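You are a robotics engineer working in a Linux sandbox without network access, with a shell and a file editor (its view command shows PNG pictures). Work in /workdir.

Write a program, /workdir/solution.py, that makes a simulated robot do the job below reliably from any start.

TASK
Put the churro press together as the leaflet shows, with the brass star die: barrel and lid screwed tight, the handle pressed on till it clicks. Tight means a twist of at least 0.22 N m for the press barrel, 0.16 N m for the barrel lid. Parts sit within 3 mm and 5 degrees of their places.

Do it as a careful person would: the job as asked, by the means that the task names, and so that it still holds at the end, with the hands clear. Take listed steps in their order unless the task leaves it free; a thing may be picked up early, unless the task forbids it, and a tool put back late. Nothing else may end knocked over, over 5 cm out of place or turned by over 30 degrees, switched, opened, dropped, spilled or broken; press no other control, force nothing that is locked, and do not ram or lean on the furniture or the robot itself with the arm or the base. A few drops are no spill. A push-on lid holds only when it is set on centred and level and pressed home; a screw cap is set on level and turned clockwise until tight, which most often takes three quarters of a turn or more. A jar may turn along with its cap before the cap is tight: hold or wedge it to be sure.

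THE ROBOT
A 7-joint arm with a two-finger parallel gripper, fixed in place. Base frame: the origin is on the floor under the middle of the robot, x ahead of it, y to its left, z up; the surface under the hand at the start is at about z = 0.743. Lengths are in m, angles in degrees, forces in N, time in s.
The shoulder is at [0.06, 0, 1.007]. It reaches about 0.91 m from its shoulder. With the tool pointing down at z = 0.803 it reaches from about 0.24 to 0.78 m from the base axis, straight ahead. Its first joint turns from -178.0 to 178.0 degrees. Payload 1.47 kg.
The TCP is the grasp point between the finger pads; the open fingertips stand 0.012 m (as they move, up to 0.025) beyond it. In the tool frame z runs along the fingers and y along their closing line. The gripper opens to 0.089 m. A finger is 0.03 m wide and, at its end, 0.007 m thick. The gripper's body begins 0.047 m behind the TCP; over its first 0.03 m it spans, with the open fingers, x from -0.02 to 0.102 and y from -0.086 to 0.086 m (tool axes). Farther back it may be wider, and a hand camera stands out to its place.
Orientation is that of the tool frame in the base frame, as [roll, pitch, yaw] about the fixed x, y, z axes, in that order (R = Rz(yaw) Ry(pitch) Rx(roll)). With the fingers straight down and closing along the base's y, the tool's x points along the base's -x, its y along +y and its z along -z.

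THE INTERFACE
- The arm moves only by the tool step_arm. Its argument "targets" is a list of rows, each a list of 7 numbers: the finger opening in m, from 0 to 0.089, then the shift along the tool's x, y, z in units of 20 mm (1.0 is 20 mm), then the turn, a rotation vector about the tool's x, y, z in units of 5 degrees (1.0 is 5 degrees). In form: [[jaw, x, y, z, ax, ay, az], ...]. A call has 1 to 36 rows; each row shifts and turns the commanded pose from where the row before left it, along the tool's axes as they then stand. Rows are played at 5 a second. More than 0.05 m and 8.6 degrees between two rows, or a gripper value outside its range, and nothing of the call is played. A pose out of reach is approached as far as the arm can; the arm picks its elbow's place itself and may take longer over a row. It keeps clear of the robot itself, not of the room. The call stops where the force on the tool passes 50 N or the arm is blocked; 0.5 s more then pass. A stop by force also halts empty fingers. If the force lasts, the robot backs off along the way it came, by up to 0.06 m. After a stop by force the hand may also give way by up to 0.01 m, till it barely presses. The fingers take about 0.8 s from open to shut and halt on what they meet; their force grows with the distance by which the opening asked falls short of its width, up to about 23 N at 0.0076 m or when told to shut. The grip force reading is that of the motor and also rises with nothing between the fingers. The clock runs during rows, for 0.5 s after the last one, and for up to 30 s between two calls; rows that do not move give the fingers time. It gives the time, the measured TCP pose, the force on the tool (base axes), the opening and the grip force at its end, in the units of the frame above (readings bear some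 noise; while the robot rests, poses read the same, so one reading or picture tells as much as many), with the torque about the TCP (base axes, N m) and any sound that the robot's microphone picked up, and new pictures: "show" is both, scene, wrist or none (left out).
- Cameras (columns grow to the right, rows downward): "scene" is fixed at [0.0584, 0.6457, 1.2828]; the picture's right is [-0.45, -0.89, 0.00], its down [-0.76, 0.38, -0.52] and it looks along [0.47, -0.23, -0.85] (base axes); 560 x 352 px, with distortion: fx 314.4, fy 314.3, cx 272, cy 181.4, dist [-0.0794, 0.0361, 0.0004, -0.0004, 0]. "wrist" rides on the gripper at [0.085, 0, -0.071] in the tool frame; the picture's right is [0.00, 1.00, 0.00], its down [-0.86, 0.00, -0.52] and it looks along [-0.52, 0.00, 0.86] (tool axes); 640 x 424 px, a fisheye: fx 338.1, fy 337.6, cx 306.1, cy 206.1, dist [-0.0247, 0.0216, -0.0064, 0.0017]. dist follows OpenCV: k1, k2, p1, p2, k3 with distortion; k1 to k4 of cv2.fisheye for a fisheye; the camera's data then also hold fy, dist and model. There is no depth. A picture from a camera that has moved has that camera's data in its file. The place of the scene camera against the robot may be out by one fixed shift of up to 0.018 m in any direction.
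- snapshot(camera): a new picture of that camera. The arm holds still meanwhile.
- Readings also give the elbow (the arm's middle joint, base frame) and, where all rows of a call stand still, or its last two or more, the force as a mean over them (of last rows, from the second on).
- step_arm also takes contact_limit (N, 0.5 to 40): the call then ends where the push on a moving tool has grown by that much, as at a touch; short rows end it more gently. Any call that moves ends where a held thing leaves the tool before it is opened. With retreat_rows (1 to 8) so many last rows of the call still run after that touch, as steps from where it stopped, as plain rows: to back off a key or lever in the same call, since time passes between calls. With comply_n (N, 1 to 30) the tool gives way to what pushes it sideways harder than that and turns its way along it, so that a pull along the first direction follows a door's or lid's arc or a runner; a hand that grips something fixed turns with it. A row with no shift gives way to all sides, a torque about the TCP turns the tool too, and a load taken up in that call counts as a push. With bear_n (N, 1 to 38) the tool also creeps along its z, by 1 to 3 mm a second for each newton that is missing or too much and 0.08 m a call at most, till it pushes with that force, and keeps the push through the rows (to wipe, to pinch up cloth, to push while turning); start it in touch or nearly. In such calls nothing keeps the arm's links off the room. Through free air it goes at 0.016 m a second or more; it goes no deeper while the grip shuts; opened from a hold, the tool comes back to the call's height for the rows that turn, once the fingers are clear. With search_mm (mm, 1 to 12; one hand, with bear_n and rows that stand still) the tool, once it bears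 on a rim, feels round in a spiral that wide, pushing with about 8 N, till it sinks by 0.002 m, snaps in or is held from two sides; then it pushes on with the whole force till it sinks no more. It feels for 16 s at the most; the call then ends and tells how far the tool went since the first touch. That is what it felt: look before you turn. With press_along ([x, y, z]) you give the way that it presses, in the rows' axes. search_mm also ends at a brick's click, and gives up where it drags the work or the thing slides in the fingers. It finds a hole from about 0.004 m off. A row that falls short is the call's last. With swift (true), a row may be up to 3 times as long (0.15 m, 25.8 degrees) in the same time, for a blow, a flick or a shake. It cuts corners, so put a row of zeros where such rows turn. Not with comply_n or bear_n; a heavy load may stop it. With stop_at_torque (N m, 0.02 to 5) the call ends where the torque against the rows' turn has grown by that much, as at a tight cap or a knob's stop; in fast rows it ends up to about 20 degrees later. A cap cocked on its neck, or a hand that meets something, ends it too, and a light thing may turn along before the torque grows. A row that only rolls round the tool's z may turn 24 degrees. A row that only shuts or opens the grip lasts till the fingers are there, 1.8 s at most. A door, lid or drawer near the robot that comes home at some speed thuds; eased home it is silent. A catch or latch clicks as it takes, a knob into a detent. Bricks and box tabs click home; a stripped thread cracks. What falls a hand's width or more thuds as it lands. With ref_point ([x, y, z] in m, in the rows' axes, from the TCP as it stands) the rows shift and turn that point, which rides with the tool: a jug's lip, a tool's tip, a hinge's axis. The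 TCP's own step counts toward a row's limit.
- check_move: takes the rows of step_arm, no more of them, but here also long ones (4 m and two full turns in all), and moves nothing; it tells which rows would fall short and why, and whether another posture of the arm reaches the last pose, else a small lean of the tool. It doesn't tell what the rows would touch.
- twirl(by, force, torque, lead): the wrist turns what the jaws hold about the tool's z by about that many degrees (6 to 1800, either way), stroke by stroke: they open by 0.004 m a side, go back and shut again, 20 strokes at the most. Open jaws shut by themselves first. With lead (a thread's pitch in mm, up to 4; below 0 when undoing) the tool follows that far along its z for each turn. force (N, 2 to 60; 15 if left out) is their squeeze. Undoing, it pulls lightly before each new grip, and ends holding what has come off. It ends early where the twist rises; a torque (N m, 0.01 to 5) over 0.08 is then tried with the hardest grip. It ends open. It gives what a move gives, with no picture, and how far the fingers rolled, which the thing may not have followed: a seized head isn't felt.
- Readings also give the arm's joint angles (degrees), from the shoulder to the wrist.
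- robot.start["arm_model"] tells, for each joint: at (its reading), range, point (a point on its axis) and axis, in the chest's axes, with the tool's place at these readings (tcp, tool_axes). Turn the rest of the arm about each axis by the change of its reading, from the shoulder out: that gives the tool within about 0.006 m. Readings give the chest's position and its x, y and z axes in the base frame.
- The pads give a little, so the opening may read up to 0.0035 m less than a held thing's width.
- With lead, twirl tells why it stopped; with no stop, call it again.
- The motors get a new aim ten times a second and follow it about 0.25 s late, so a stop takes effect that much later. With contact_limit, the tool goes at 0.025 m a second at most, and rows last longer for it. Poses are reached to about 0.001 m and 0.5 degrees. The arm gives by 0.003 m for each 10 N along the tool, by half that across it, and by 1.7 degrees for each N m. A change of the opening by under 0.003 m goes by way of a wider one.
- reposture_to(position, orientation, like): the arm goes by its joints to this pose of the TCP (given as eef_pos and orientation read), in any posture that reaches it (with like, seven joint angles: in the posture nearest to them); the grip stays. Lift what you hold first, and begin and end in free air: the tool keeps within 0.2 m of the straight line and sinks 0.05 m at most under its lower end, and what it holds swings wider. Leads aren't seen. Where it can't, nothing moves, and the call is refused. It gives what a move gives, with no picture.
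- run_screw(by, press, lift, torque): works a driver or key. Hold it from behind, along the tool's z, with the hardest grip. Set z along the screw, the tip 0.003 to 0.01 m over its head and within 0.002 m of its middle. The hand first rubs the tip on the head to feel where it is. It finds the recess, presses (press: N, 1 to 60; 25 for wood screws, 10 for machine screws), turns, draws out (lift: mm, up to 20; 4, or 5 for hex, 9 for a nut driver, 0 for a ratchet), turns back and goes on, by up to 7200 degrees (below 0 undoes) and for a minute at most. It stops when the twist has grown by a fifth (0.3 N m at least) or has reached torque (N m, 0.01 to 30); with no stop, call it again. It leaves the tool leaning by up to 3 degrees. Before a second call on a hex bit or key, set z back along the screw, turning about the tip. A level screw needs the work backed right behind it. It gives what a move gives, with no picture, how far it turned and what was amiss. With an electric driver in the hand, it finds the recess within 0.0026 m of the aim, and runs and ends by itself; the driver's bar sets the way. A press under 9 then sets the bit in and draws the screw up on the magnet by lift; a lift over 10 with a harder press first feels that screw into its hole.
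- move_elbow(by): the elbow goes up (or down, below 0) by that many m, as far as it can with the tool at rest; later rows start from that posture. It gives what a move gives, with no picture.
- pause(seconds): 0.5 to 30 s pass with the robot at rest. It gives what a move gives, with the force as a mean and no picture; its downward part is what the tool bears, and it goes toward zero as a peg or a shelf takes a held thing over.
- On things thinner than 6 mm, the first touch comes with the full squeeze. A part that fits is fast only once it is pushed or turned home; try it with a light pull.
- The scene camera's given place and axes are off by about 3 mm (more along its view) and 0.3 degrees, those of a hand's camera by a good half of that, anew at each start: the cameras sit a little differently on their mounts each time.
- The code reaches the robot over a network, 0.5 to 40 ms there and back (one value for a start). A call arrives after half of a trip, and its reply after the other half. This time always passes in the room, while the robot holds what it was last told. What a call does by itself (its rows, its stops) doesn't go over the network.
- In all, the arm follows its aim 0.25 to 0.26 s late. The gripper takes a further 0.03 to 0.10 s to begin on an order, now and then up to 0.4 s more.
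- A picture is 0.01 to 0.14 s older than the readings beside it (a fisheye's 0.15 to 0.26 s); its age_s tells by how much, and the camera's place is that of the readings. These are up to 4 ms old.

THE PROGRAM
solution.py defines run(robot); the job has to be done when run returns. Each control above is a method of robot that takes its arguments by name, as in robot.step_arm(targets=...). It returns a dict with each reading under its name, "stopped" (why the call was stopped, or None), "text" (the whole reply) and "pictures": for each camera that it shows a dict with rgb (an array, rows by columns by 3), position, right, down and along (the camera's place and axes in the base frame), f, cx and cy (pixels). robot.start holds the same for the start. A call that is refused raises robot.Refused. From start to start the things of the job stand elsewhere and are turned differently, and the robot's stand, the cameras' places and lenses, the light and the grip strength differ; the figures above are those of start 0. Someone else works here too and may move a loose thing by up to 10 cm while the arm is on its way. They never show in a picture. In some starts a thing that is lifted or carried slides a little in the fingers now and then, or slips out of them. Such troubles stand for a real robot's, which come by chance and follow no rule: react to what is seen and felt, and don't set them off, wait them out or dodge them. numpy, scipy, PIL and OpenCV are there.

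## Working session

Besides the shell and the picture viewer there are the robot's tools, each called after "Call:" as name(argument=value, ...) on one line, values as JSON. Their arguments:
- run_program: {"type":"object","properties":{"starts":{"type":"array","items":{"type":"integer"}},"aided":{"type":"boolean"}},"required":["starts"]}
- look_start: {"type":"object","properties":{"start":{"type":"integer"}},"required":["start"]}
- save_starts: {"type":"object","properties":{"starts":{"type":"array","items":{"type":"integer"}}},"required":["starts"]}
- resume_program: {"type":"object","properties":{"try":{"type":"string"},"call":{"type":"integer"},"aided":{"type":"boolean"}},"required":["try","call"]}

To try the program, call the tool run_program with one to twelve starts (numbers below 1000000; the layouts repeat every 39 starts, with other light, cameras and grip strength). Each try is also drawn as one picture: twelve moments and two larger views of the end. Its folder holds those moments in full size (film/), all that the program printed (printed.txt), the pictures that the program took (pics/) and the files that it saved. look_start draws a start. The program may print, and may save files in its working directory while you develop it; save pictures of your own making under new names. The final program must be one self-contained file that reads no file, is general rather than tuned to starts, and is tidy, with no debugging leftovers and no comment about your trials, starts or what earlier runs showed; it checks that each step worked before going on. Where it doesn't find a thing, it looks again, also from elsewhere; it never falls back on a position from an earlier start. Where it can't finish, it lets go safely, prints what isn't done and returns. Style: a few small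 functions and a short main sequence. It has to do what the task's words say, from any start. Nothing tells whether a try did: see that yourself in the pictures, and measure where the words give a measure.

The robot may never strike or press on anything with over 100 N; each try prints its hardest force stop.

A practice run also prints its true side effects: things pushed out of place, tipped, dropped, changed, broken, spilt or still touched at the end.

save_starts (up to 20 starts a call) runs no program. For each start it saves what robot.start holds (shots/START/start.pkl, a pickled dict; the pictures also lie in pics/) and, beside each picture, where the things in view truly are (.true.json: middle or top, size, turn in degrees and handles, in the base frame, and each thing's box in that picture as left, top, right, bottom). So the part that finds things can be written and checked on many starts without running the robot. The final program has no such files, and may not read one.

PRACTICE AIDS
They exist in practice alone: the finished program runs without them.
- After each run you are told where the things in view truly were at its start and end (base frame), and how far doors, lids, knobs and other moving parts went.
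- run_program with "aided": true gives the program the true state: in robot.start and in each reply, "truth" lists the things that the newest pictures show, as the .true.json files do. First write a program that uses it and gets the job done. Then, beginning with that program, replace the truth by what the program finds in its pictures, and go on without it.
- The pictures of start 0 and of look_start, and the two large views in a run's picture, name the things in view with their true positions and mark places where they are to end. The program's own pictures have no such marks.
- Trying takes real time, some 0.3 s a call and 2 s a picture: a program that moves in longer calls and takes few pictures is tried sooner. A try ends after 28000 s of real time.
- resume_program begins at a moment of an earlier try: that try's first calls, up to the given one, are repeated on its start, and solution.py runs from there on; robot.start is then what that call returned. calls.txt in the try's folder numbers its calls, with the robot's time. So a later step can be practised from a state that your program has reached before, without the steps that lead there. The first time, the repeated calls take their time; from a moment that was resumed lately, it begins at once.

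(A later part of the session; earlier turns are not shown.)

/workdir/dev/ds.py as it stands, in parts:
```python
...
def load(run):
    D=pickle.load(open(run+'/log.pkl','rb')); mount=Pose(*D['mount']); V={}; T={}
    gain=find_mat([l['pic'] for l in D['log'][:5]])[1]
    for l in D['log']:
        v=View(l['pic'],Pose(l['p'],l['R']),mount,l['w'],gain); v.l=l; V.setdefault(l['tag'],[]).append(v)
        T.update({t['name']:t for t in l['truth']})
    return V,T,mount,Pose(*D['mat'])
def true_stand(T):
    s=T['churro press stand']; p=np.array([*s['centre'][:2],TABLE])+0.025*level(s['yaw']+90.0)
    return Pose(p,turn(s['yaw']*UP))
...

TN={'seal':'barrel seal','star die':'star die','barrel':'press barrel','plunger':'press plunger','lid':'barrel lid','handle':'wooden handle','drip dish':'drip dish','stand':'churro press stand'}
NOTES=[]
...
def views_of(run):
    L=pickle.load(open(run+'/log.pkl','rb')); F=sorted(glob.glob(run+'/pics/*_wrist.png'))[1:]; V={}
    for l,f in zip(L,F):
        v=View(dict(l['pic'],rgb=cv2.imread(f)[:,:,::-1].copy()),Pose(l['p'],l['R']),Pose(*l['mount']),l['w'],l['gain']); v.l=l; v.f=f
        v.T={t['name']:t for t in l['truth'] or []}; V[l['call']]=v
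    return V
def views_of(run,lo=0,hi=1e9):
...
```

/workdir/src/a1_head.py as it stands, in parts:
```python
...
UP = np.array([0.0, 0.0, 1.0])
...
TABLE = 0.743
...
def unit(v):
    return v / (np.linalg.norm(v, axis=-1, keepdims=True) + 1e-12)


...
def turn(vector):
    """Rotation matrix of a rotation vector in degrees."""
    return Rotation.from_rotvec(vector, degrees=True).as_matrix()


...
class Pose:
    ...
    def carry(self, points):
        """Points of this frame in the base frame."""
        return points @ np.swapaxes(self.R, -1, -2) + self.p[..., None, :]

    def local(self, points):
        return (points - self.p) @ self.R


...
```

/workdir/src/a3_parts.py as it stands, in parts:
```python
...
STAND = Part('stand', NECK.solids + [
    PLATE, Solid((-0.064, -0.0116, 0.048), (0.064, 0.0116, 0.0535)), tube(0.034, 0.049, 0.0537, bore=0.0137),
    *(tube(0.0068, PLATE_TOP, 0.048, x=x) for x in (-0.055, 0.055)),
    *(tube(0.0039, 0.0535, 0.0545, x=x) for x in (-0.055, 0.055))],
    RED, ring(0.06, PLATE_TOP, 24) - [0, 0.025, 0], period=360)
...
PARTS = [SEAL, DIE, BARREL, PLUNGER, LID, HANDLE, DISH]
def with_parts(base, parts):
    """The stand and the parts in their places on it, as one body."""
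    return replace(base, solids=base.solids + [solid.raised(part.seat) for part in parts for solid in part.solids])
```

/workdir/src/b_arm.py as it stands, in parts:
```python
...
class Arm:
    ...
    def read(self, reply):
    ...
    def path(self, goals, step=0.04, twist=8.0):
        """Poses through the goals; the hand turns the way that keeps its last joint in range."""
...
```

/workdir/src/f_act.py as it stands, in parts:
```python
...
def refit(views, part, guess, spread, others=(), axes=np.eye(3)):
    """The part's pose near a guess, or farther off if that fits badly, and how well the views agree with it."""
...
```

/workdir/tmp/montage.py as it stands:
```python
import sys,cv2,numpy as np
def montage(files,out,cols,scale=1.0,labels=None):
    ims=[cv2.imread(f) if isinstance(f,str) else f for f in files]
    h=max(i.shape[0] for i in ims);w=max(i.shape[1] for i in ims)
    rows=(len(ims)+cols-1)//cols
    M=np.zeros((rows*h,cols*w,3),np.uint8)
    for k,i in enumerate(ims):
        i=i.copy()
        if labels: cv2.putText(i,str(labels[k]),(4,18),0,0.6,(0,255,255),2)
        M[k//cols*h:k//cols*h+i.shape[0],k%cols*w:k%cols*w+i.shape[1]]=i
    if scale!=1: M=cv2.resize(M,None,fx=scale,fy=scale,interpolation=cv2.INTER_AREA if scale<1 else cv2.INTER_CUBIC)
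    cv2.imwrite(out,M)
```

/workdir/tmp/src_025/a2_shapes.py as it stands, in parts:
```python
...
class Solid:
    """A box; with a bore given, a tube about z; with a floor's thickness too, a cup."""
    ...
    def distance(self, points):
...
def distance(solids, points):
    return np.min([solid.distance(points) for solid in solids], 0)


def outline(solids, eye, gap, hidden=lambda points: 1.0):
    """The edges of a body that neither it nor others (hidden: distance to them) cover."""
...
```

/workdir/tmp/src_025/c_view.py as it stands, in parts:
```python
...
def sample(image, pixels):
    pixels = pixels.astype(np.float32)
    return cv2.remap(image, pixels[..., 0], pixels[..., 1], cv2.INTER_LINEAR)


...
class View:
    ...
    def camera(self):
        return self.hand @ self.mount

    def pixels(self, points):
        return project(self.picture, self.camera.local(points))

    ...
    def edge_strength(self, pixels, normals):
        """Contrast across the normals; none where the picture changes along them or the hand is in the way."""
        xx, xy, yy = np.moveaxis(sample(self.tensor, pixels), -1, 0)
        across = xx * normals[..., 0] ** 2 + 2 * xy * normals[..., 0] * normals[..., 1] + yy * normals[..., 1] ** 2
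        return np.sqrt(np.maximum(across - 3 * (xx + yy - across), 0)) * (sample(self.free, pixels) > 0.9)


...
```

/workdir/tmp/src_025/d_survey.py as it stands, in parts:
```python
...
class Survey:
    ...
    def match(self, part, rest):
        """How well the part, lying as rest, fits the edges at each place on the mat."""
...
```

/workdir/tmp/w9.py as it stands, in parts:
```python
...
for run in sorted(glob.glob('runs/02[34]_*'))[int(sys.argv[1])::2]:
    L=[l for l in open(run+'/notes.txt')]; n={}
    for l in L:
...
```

View /workdir/tmp/a.png

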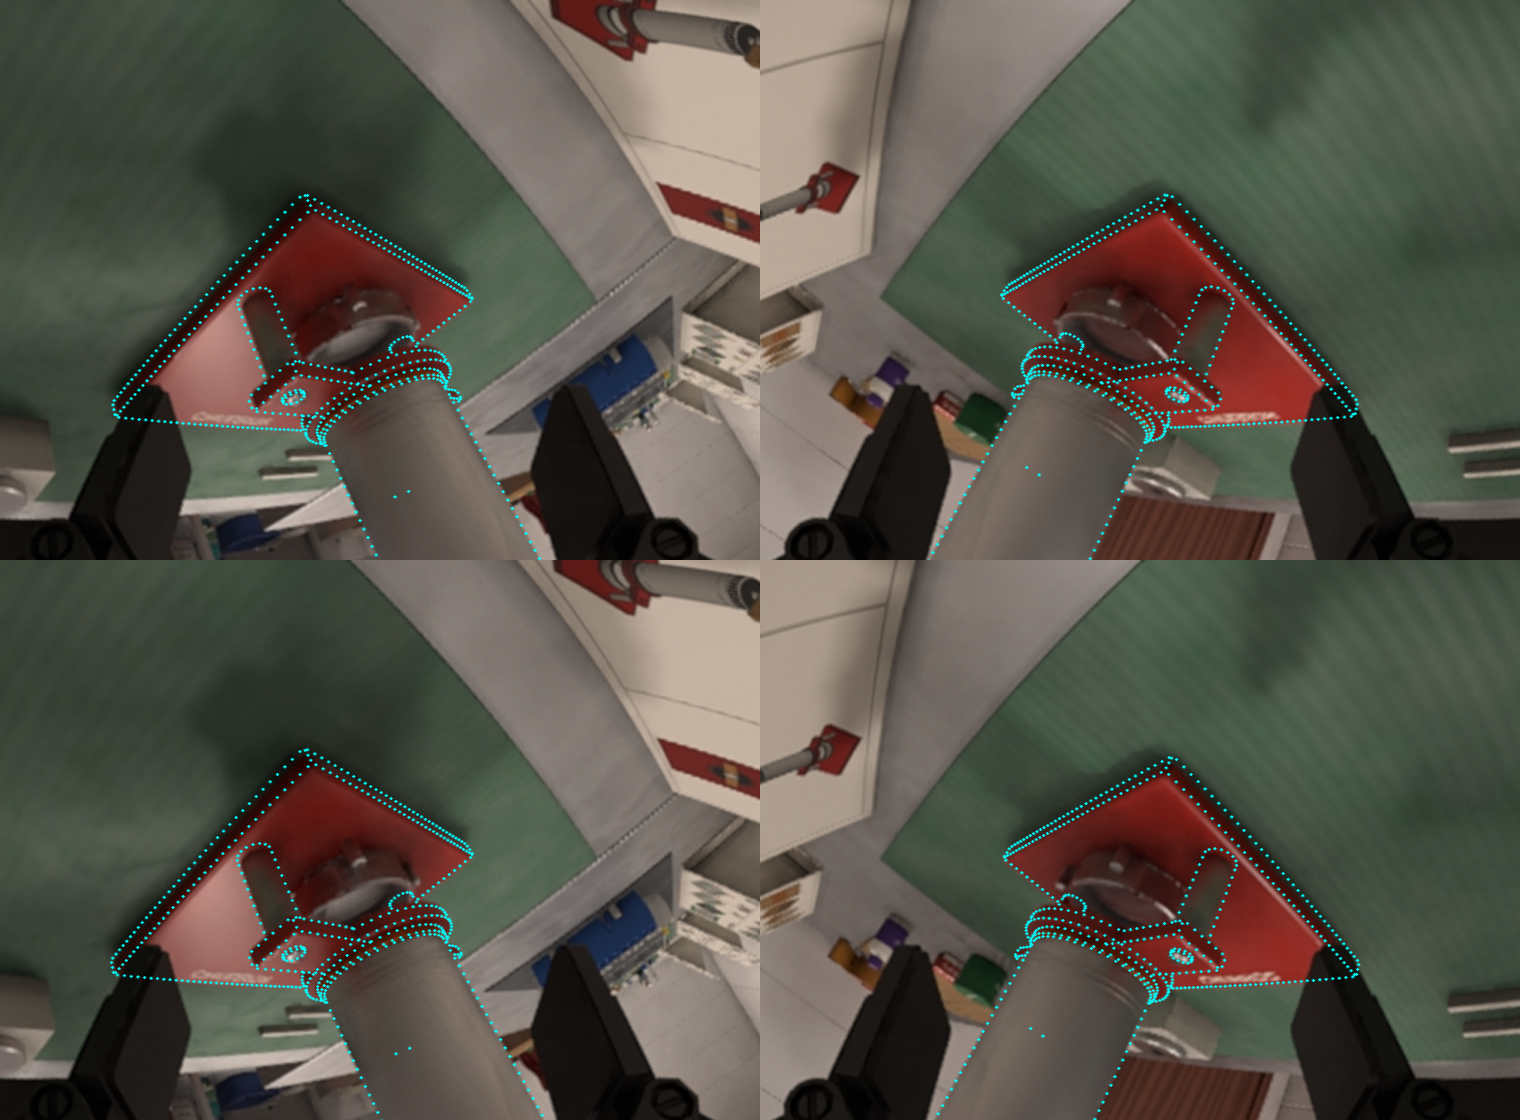

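```bash
cd /workdir && cat > tmp/x2.py <<'E'
exec(open('/workdir/dev/ds.py').read())
V=views_of('026_start37',686,700)
st=Pose(np.array([0.4266,0.4767,TABLE]),turn(-45.3*UP))
press=with_parts(STAND,PARTS[:6])
ims=[]
for k in V:
    v=V[k]; P,_=outline(press.solids,st.local(v.camera.p),0.008); u=v.pixels(st.carry(P))
    z=4; x0,y0=(130,120) if k==692 else (215,120)
    im=cv2.resize(np.clip(v.picture['rgb'][y0:y0+190,x0:x0+260,::-1]*1.5,0,255).astype(np.uint8),None,fx=z,fy=z,interpolation=cv2.INTER_CUBIC)
    for q in u: cv2.circle(im,(int(((q[0]-x0+.5)*z-.5)*16),int(((q[1]-y0+.5)*z-.5)*16)),24,(255,255,0),-1,cv2.LINE_AA,4)
    ims.append(im)
cv2.imwrite('tmp/a.png',np.vstack(ims))
E
python tmp/x2.py
```

```text
(no output)
```

View /workdir/tmp/a.png

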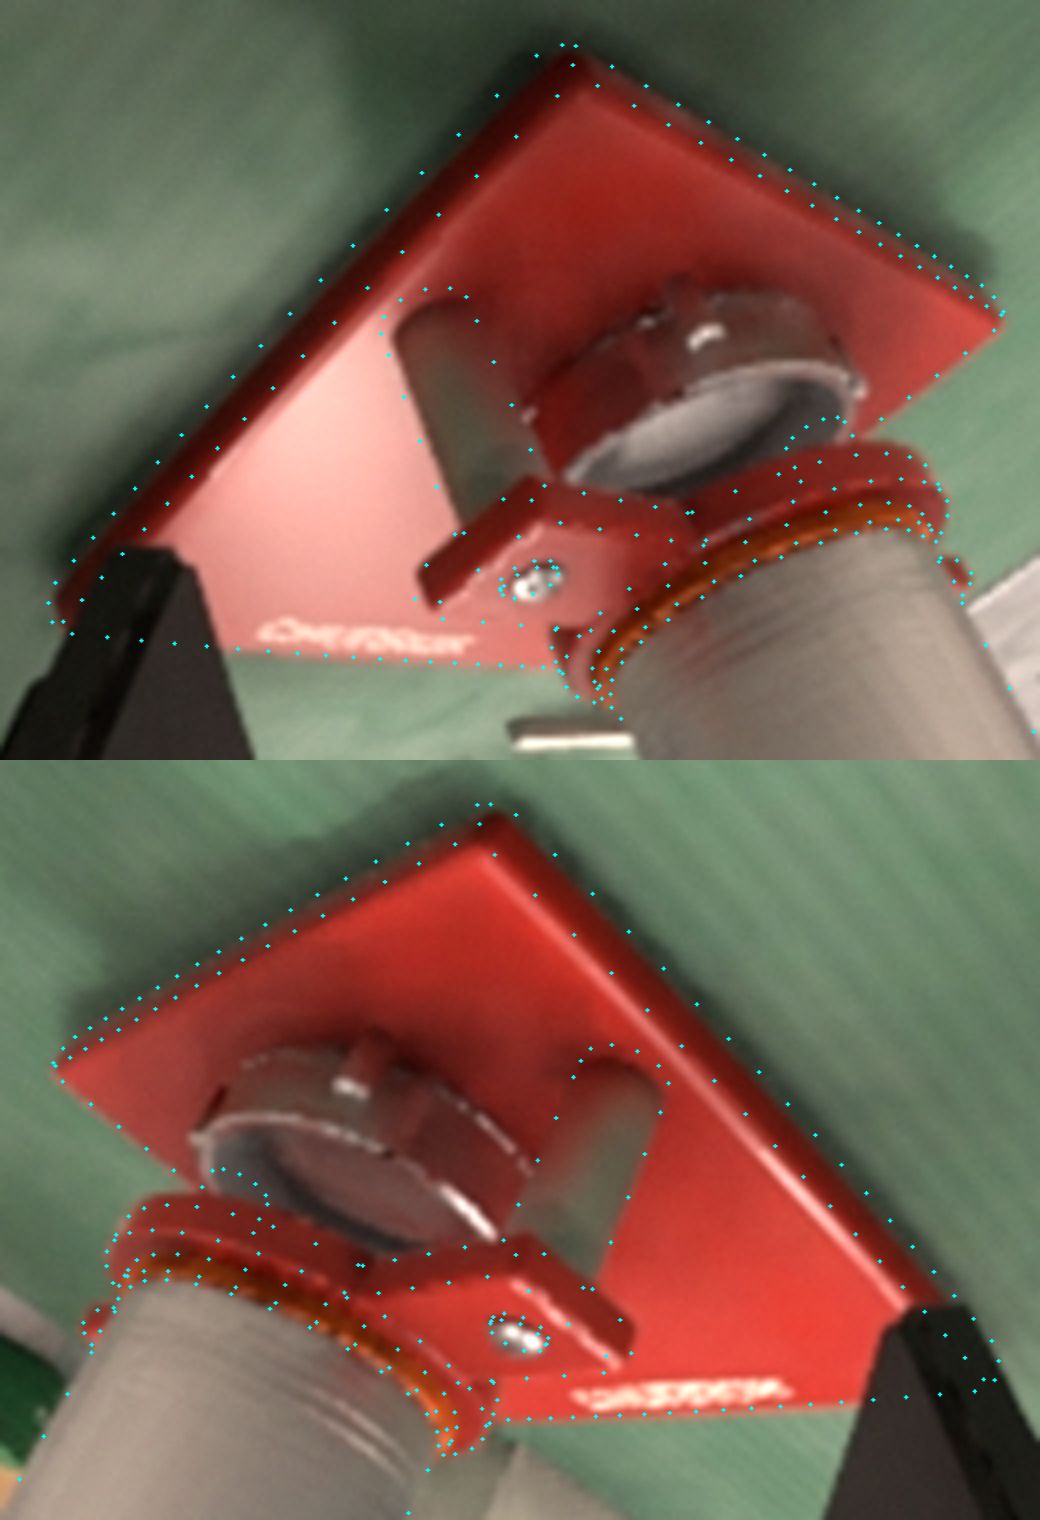

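```bash
cd /workdir && cat > tmp/x3.py <<'E'
exec(open('/workdir/dev/ds.py').read())
import re
cases=[]
for run in sorted(glob.glob('/workdir/runs/02[456]_*')):
    if not os.path.exists(run+'/log.pkl'): continue
    L=pickle.load(open(run+'/log.pkl','rb')); calls=[l['call'] for l in L]
    prev=None
    for line in open(run+'/notes.txt'):
        m=re.match(r'(\d+) \d+s (press|calibrated|stand) .*?\[(\S+) (\S+) (\S+) t\S+ y(\S+)\]',line)
        if m:
            before,prev=prev,[float(m[i]) for i in (3,4,6)]
        m=re.match(r'(\d+) \d+s inspect (.+?) (\d\S*) \[(\S+) (\S+) (\S+) t(\S+) y(\S+)\]',line)
        if m and float(m[3])>0.2:
            c=[k for k in calls if k<=int(m[1])][-2:]
            cases.append(dict(run=run,calls=c,part=m[2],pose=[float(m[i]) for i in (4,5,6,8)],before=before,after=prev))
pickle.dump(cases,open('/workdir/tmp/cases.pkl','wb')); print(len(cases),sum(c['part']=='drip dish' for c in cases))
def truth(v):
    s=true_stand(v.T); q=[v.T[n]['centre'] for n in ('barrel seal','press barrel','barrel lid') if n in v.T and np.linalg.norm(np.subtract(v.T[n]['centre'],s.p)[:2])<0.004]
    return np.mean([s.p]+q,0)*[1,1,0]+TABLE*UP
# profile of the plate's edges by view elevation
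acc={}; d=np.arange(-0.006,0.00601,0.0002)
for c in cases[::2]:
    V=views_of(c['run'],c['calls'][0],c['calls'][1])
    for v in V.values():
        st=Pose(truth(v),turn(c['after'][2]*UP)); eye=st.local(v.camera.p)
        for name,a,b,out in (('x',(0.068,-0.08),(0.068,0.03),(1,0)),('x',(-0.068,-0.08),(-0.068,0.03),(-1,0)),('back',(-0.05,0.045),(0.05,0.045),(0,1)),('front',(-0.05,-0.095),(0.05,-0.095),(0,-1))):
            P=np.c_[np.linspace(a,b,20),np.full(20,0.010)]; o=np.array([*out,0.]); t=unit(P[1]-P[0])
            rays=P[:,None]+unit(eye-P)[:,None]*np.geomspace(0.01,0.2,40)[:,None]
            ok=distance(with_parts(STAND,PARTS[:5]).solids[:2]+with_parts(STAND,PARTS[:5]).solids[3:],rays).min(1)>0.003
            e=eye-P.mean(0); ang=np.degrees(np.arctan2(e@o,e[2])); n3=np.cos(np.radians(ang))*o-np.sin(np.radians(ang))*UP
            W=st.carry((P[:,None]+d[:,None]*n3).reshape(-1,3)); u=v.pixels(W).reshape(20,-1,2)
            n=unit(v.pixels(W+1e-5*st.R@t).reshape(20,-1,2)-u)[...,::-1]*[1,-1]
            S=v.edge_strength(u,n); ok&=(sample(v.free,u)>0.9).all(1)
            pk=np.zeros_like(S); pk[:,1:-1]=((S[:,1:-1]>S[:,:-2])&(S[:,1:-1]>=S[:,2:]))*S[:,1:-1]**2/(S[:,1:-1]**2+25)
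            k=int(np.floor(ang/15)*15); A=acc.setdefault(k,[0,0]); A[0]=A[0]+pk[ok].sum(0); A[1]+=ok.sum()
for k in sorted(acc):
    A=ndimage.gaussian_filter1d(acc[k][0]/max(acc[k][1],1),1.5)*5; pk=[i for i in range(1,len(d)-1) if A[i]>A[i-1] and A[i]>=A[i+1] and A[i]>0.08]
    a=np.radians(k+7.5)
    print(k,acc[k][1],' '.join('%+.1f(%.2f)'%(d[i]*1e3,A[i]) for i in pk),'| model bottom %+.1f'%(8*np.sin(a)) if k>=0 else '')
E
python tmp/x3.py
```

```text
384 95
-75 421 +1.0(0.51) 
-60 484 +0.6(0.63) 
-45 1092 -4.2(0.11) +0.2(0.75) 
-30 4646 -5.4(0.16) -0.0(0.68) 
-15 6657 -1.8(0.18) -0.0(0.59) +4.6(0.12) 
0 5501 -1.8(0.31) +0.4(0.53) +4.6(0.20) | model bottom +1.0
15 905 -3.0(0.21) -0.6(0.55) +2.4(0.52) +5.4(0.22) | model bottom +3.1
30 928 -3.2(0.24) -0.8(0.54) +3.2(0.51) +5.6(0.12) | model bottom +4.9
45 170 -3.2(0.40) -0.8(0.49) -0.2(0.51) +4.2(0.58) | model bottom +6.3
```

```bash
cd /workdir && cat > tmp/x4.py <<'E'
import os; os.environ['OMP_NUM_THREADS']=os.environ['OPENBLAS_NUM_THREADS']='1'
exec(open('/workdir/dev/ds.py').read()); cv2.setNumThreads(1)
cases=pickle.load(open('/workdir/tmp/cases.pkl','rb'))
half=int(sys.argv[1])
cases=[c for i,c in enumerate(cases) if (c['part']=='drip dish' or i%4==0) and c['before']][half::2]
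def truth(v):
    s=true_stand(v.T); q=[v.T[n]['centre'] for n in ('barrel seal','press barrel','barrel lid') if n in v.T and np.linalg.norm(np.subtract(v.T[n]['centre'],s.p)[:2])<0.004]
    return np.mean([s.p]+q,0)*[1,1,0]+TABLE*UP
class Rounded(Solid):
    def edges(self,eye,gap):
        P,T=Solid.edges(self,eye,gap)
        q=(P-self.centre)/self.half; e=(eye-self.centre)/self.half
        keep=((np.abs(q)>0.9999)&(q*e>1)).sum(1)<2
        return P[keep],T[keep]
def variant(plate,rounded):
    S=list(STAND.solids); S[2]=plate
    if rounded: S[2:4]=[Rounded(s.centre-s.half,s.centre+s.half) for s in S[2:2+rounded]]+S[2+rounded:4]
    return replace(STAND,solids=S)
P1=Solid((-0.0677,-0.0947,0.004),(0.0677,0.0447,0.0105)); P2=Solid((-0.068,-0.095,0.004),(0.068,0.045,0.0103))
M=[STAND,variant(P1,0),variant(P2,1),variant(P2,2)]
out=[]
for c in cases:
    vs=list(views_of(c['run'],c['calls'][0],c['calls'][1]).values())
    for v in vs: v.mount=vs[-1].mount
    part=[p for p in PARTS if p.name==c['part']][0]; pose=Pose(np.array(c['pose'][:3]),turn(c['pose'][3]*UP))
    g=Pose(np.array([*c['before'][:2],TABLE]),turn(c['before'][2]*UP)); t=truth(vs[-1]); row=[]
    for m in M:
        p,q=refit(vs,with_parts(m,PARTS[:PARTS.index(part)]),g,(0.001,0.001,0,0,0,1),[(part,pose)])
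        row.append((np.linalg.norm(p.p-t)*1e3,q))
    out.append((c,row))
pickle.dump(out,open('/workdir/tmp/x4_%d.pkl'%half,'wb'))
E
(python tmp/x4.py 0 & python tmp/x4.py 1; wait); cat > tmp/x4r.py <<'E'
import pickle,numpy as np
np.set_printoptions(precision=2,suppress=True,linewidth=200)
O=sum((pickle.load(open('/workdir/tmp/x4_%d.pkl'%h,'rb')) for h in (0,1)),[])
for dish in (True,False):
    A=np.array([r for c,r in O if (c['part']=='drip dish')==dish]); print(dish,len(A))
    for k in range(A.shape[1]): print('  ',k,'rms %.2f'%np.sqrt((A[:,k,0]**2).mean()),np.percentile(A[:,k,0],[50,90,97,100]),'q',np.percentile(A[:,k,1],[0,5,50]))
for c,r in O:
    if max(x[0] for x in r)>1.5: print(c['run'][14:],c['calls'],c['part'],np.array(r)[:,0])
E
python tmp/x4r.py
```

```text
Still running in the background as job /tmp/bash_jobs.1000/eac6289585bc (pid 7095).
```

```bash
cd /workdir && cat /tmp/bash_jobs.1000/eac6289585bc/stdout /tmp/bash_jobs.1000/eac6289585bc/stderr; ps aux | grep x4.py | head -3; grep -h -E " (press|inspect) " runs/02[456]_*/notes.txt | python3 -c "
import sys,re,numpy as np
np.set_printoptions(precision=2,suppress=True)
seat={'seal':.054,'star die':.042,'barrel':.058,'plunger':.074,'lid':.1605,'handle':.1945,'drip dish':.012}
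E={}
for l in sys.stdin:
    m=re.search(r'press \S+ \[(\S+) (\S+)',l)
    if m: p=np.array([float(m[1]),float(m[2])]); continue
    m=re.search(r'inspect (.+?) (\d\S*) \[(\S+) (\S+) (\S+) t(\S+)',l)
    if m and float(m[2])>.2: E.setdefault(m[1],[]).append([np.hypot(float(m[3])-p[0],float(m[4])-p[1])*1e3,(float(m[5])-.743-seat[m[1]])*1e3,float(m[6]),float(m[2])])
for k,A in E.items():
    A=np.array(A); A=A[A[:,0]<8]; z=A[:,1]; z=np.where(z>3.5,z-6,z) if k in('barrel','lid') else z
    print(k,len(A),'xy',np.percentile(A[:,0],[50,90,100]),'z',np.percentile(z,[0,10,50,90,100]),'tilt',A[:,2].max(),'q',np.percentile(A[:,3],[0,10,50]))
"
```

```text
agent     7303  0.0  0.0   4320  2624 ?        S    01:13   0:00 grep x4.py
Traceback (most recent call last):
  File "<string>", line 8, in <module>
    if m: p=np.array([float(m[1]),float(m[2])]); continue
                      ~~~~~^^^^^^
ValueError: could not convert string to float: '0.377,'
```

```bash
cd /workdir && cat > tmp/offs.py <<'E'
import sys,re,glob,numpy as np
np.set_printoptions(precision=2,suppress=True)
seat={'seal':.054,'star die':.042,'barrel':.058,'plunger':.074,'lid':.1605,'handle':.1945,'drip dish':.012}
E={}; P=[]
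for f in glob.glob('/workdir/runs/%s_*/notes.txt'%sys.argv[1]):
  for l in open(f):
    m=re.search(r's press \S+ \[(\S+) (\S+).*?(?:err\((\S+) (\S+)\))?( y\S+)?$',l)
    if m:
        p=np.array([float(m[1]),float(m[2])])
        if m[3]: P.append(np.hypot(float(m[3]),float(m[4])))
        continue
    m=re.search(r'inspect (.+?) (\d\S*) \[(\S+) (\S+) (\S+) t(\S+)',l)
    if m and float(m[2])>.2: E.setdefault(m[1],[]).append([np.hypot(float(m[3])-p[0],float(m[4])-p[1])*1e3,(float(m[5])-.743-seat[m[1]])*1e3,float(m[6]),float(m[2])])
if P: print('press err',len(P),np.percentile(P,[50,90,99,100]))
for k,A in E.items():
    A=np.array(A); A=A[A[:,0]<8]; z=A[:,1]; z=np.where(z>3.5,z-6,z) if k in('barrel','lid') else z
    print(k,len(A),'xy',np.percentile(A[:,0],[50,90,100]),'z',np.percentile(z,[0,10,50,90,100]),'tilt',A[:,2].max(),'q',np.percentile(A[:,3],[0,10,50]))
E
python tmp/offs.py '02[456]'
```

```text
press err 675 [0.5  0.99 1.71 2.5 ]
seal 33 xy [0.81 1.08 1.27] z [-1.5  -1.3  -0.4   0.66  1.1 ] tilt 3.7 q [0.43 0.5  0.55]
star die 33 xy [0.45 0.79 2.16] z [-1.2  -1.   -0.6  -0.04  0.3 ] tilt 3.3 q [0.49 0.57 0.62]
barrel 72 xy [0.28 0.49 5.95] z [-5.  -1.  -0.6 -0.3  1.9] tilt 10.5 q [0.22 0.51 0.6 ]
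plunger 31 xy [0.54 0.73 0.92] z [-2.1 -1.  -0.2  0.1  0.6] tilt 0.0 q [0.27 0.39 0.47]
lid 62 xy [0.14 0.31 0.54] z [-1.5  -1.39 -1.1  -0.8  -0.6 ] tilt 0.0 q [0.48 0.56 0.65]
handle 63 xy [0.51 1.14 4.33] z [-2.   -1.48 -0.7   0.3   2.  ] tilt 0.0 q [0.35 0.39 0.45]
drip dish 35 xy [0.94 1.91 3.72] z [-0.9  -0.66 -0.4  -0.04  1.6 ] tilt 5.1 q [0.32 0.36 0.43]
```

```bash
cd /workdir && cat /tmp/bash_jobs.1000/eac6289585bc/stdout /tmp/bash_jobs.1000/eac6289585bc/stderr; grep -E " inspect handle" runs/02[456]_*/notes.txt | awk '{gsub("err\\(","",$11); if ($11>1.5||$11<-1.5||$12>1.5||$12<-1.5) print}' | cut -c1-150; grep -E " inspect (seal|star|drip).* t[1-9]" runs/02[456]_*/notes.txt | cut -c1-150
```

```text
True 95
   0 rms 0.86 [0.63 1.26 1.79 2.75] q [0.32 0.35 0.41]
   1 rms 0.47 [0.38 0.69 0.85 1.38] q [0.38 0.4  0.47]
   2 rms 0.47 [0.38 0.65 0.84 1.35] q [0.38 0.41 0.46]
   3 rms 0.47 [0.38 0.7  0.85 1.35] q [0.38 0.42 0.47]
False 74
   0 rms 0.42 [0.37 0.64 0.67 0.69] q [0.41 0.46 0.52]
   1 rms 0.48 [0.43 0.66 0.77 1.05] q [0.44 0.47 0.52]
   2 rms 0.41 [0.36 0.63 0.66 0.7 ] q [0.41 0.45 0.5 ]
   3 rms 0.41 [0.35 0.6  0.66 0.69] q [0.42 0.45 0.51]
024_start5 [626, 632] drip dish [1.66 0.75 0.8  0.69]
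026_start34 [946, 952] drip dish [1.54 1.12 0.99 0.87]
026_start34 [1009, 1015] drip dish [2.54 0.38 0.41 0.4 ]
026_start37 [692, 697] drip dish [2.43 0.33 0.36 0.37]
024_start9 [619, 625] drip dish [1.62 1.12 1.   0.9 ]
026_start37 [728, 733] drip dish [2.75 0.27 0.36 0.31]
runs/024_start12/notes.txt:1145 1641s inspect handle 0.4373 [0.4351 0.5605 0.9367 t0.0 y-25.1] -0.9 0.5 0.2) T t2 y154.0
runs/024_start14/notes.txt:561 758s inspect handle 0.4323 [0.2937 0.4414 0.9362 t0.0 y124.1] -0.3 -0.6 -1.3) T t0 y-56.0
runs/024_start14/notes.txt:691 1001s inspect handle 0.4455 [0.2935 0.4420 0.9366 t0.0 y-55.9] -0.5 0.0 -0.9) T t0 y-56.0
runs/024_start15/notes.txt:466 649s inspect handle 0.3932 [0.4027 0.3907 0.9376 t0.0 y142.4] -1.3 -0.3 0.1) T t0 y-38.0
runs/024_start15/notes.txt:590 891s inspect handle 0.3821 [0.4039 0.3906 0.9363 t0.0 y-37.7] -0.1 -0.4 -1.2) T t0 y-38.0
runs/024_start16/notes.txt:620 816s inspect handle 0.4404 [0.3414 0.4940 0.9368 t0.0 y123.3] -0.6 0.0 -0.7) T t0 y123.0
runs/024_start16/notes.txt:745 1074s inspect handle 0.4527 [0.3415 0.4942 0.9363 t0.0 y-56.8] -0.5 0.2 -1.2) T t0 y123.0
runs/024_start2/notes.txt:753 1002s inspect handle 0.4358 [0.5602 0.0493 0.9365 t0.0 y92.4] -0.8 0.3 -1.0) T t0 y-87.0
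runs/024_start2/notes.txt:874 1215s inspect handle 0.3476 [0.5609 0.0486 0.9369 t0.0 y-87.1] -0.1 -0.4 -0.6) T t0 y-87.0
runs/024_start7/notes.txt:469 658s inspect handle 0.4009 [0.4987 -0.2399 0.9365 t0.0 y119.0] -0.3 0.1 -1.0) T t0 y119.0
runs/024_start7/notes.txt:608 900s inspect handle 0.4539 [0.4985 -0.2402 0.9366 t0.0 y118.8] -0.5 -0.2 -0.9) T t0 y119.0
runs/024_start9/notes.txt:512 705s inspect handle 0.5378 [0.3517 0.5998 0.9378 t0.0 y127.2] -0.3 0.8 0.3) T t0 y127.0
runs/025_start17/notes.txt:843 1131s inspect handle 0.4029 [0.3378 0.6033 0.9367 t0.0 y155.1] -0.2 0.3 -0.8) T t0 y-25.0
runs/025_start17/notes.txt:983 1371s inspect handle 0.5192 [0.3376 0.6034 0.9366 t0.0 y-24.6] -0.4 0.4 -0.9) T t0 y-25.0
runs/025_start22/notes.txt:810 1076s inspect handle 0.4971 [0.3245 0.5102 0.9395 t0.0 y139.5] -0.5 0.2 2.0) T t0 y-41.0
runs/025_start22/notes.txt:1019 1418s inspect handle 0.5013 [0.3246 0.5101 0.9384 t0.0 y-40.4] -0.4 0.1 0.9) T t0 y-41.0
runs/025_start25/notes.txt:784 1122s inspect handle 0.4609 [0.5638 0.0584 0.9366 t0.0 y-64.5] -0.2 -0.6 -0.9) T t0 y116.0
runs/025_start26/notes.txt:658 981s inspect handle 0.4461 [0.4775 0.4529 0.9359 t0.0 y55.3] -0.5 -0.1 -1.6) T t0 y55.0
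runs/025_start26/notes.txt:834 1258s inspect handle 0.3896 [0.4773 0.4521 0.9359 t0.0 y55.1] -0.7 -0.9 -1.6) T t0 y55.0
runs/026_start19/notes.txt:508 661s inspect handle 0.5662 [0.5400 0.1766 0.9360 t0.0 y73.2] -0.0 0.6 -1.5) T t0 y-107.0
runs/026_start28/notes.txt:694 1018s inspect handle 0.4193 [0.3688 0.4047 0.9368 t0.0 y-57.8] -0.2 -0.3 -0.7) T t0 y-58.0
runs/026_start29/notes.txt:473 670s inspect handle 0.443 [0.3420 0.5919 0.9369 t0.0 y139.6] -0.0 -0.1 -0.6) T t0 y-41.0
runs/026_start31/notes.txt:510 679s inspect handle 0.4956 [0.3843 0.4909 0.9370 t0.0 y100.9] -0.7 -0.1 -0.5) T t0 y-79.0
runs/026_start31/notes.txt:650 894s inspect handle 0.5075 [0.3845 0.4908 0.9370 t0.0 y-79.2] -0.5 -0.2 -0.5) T t0 y-79.0
runs/026_start34/notes.txt:784 1047s inspect handle 0.4442 [0.4197 0.4973 0.9371 t0.0 y167.1] -0.3 0.3 -0.4) T t0 y167.0
runs/026_start36/notes.txt:511 681s inspect handle 0.4991 [0.3509 0.4559 0.9370 t0.0 y169.6] -0.1 0.9 -0.5) T t0 y169.0
runs/024_start1/notes.txt:854 1305s inspect drip dish 0.3432 [0.3752 0.3551 0.7562 t5.0 y148.3] err(-0.5 -0.2 1.6) T t0 y11.0
runs/024_start1/notes.txt:882 1361s inspect drip dish 0.3376 [0.3753 0.3552 0.7566 t5.1 y148.3] err(-0.4 -0.1 2.0) T t0 y11.0
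runs/024_start10/notes.txt:93 119s inspect seal 0.5175 [0.3346 0.5570 0.7981 t2.5 y40.4] err(0.6 -0.1 1.1) T t0 y-63.0
runs/024_start11/notes.txt:91 130s inspect seal 0.534 [0.5444 -0.0235 0.7978 t2.6 y1.2] err(0.3 0.5 0.8) T t0 y-90.0
runs/024_start12/notes.txt:1135 1615s inspect drip dish 0.4661 [0.4317 0.5598 0.7546 t0.0 y-25.3] err(0.7 -0.2 0.1) T t2 y162.0
runs/024_start8/notes.txt:94 121s inspect seal 0.501 [0.4319 0.5057 0.7967 t3.4 y42.3] err(-0.2 -0.3 -0.3) T t0 y-41.0
runs/025_start21/notes.txt:156 201s inspect seal 0.5274 [0.4081 0.5390 0.7968 t0.0 y48.5] err(0.1 -0.0 -0.2) T t180 y12.0
runs/025_start25/notes.txt:94 128s inspect seal 0.5463 [0.5628 0.0596 0.7961 t2.6 y-3.4] err(-0.2 0.5 -0.9) T t0 y-96.0
runs/026_start28/notes.txt:96 114s inspect seal 0.5322 [0.3681 0.4056 0.7970 t2.8 y44.0] err(0.0 -0.4 -0.0) T t0 y-46.0
runs/026_start29/notes.txt:92 116s inspect seal 0.4823 [0.3428 0.5932 0.7973 t3.7 y49.7] err(-0.1 0.1 0.3) T t0 y-36.0
runs/026_start32/notes.txt:154 198s inspect star die 0.5887 [0.4863 0.4922 0.7846 t2.8 y40.1] err(-0.0 -0.3 -0.4) T t0 y-67.0
runs/026_start34/notes.txt:177 231s inspect seal 0 [0.4205 0.4988 0.7973 t0.0 y47.5] err(0.5 0.8 0.3) T t180 y-131.0
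runs/026_start34/notes.txt:206 277s inspect seal 0.536 [0.4203 0.4981 0.7979 t3.5 y167.3] err(0.3 0.2 0.9) T t180 y-131.0
runs/026_start38/notes.txt:178 226s inspect star die 0.5431 [0.3359 0.5963 0.7853 t3.3 y42.6] err(0.2 -0.1 0.2) T t0 y-138.0
```

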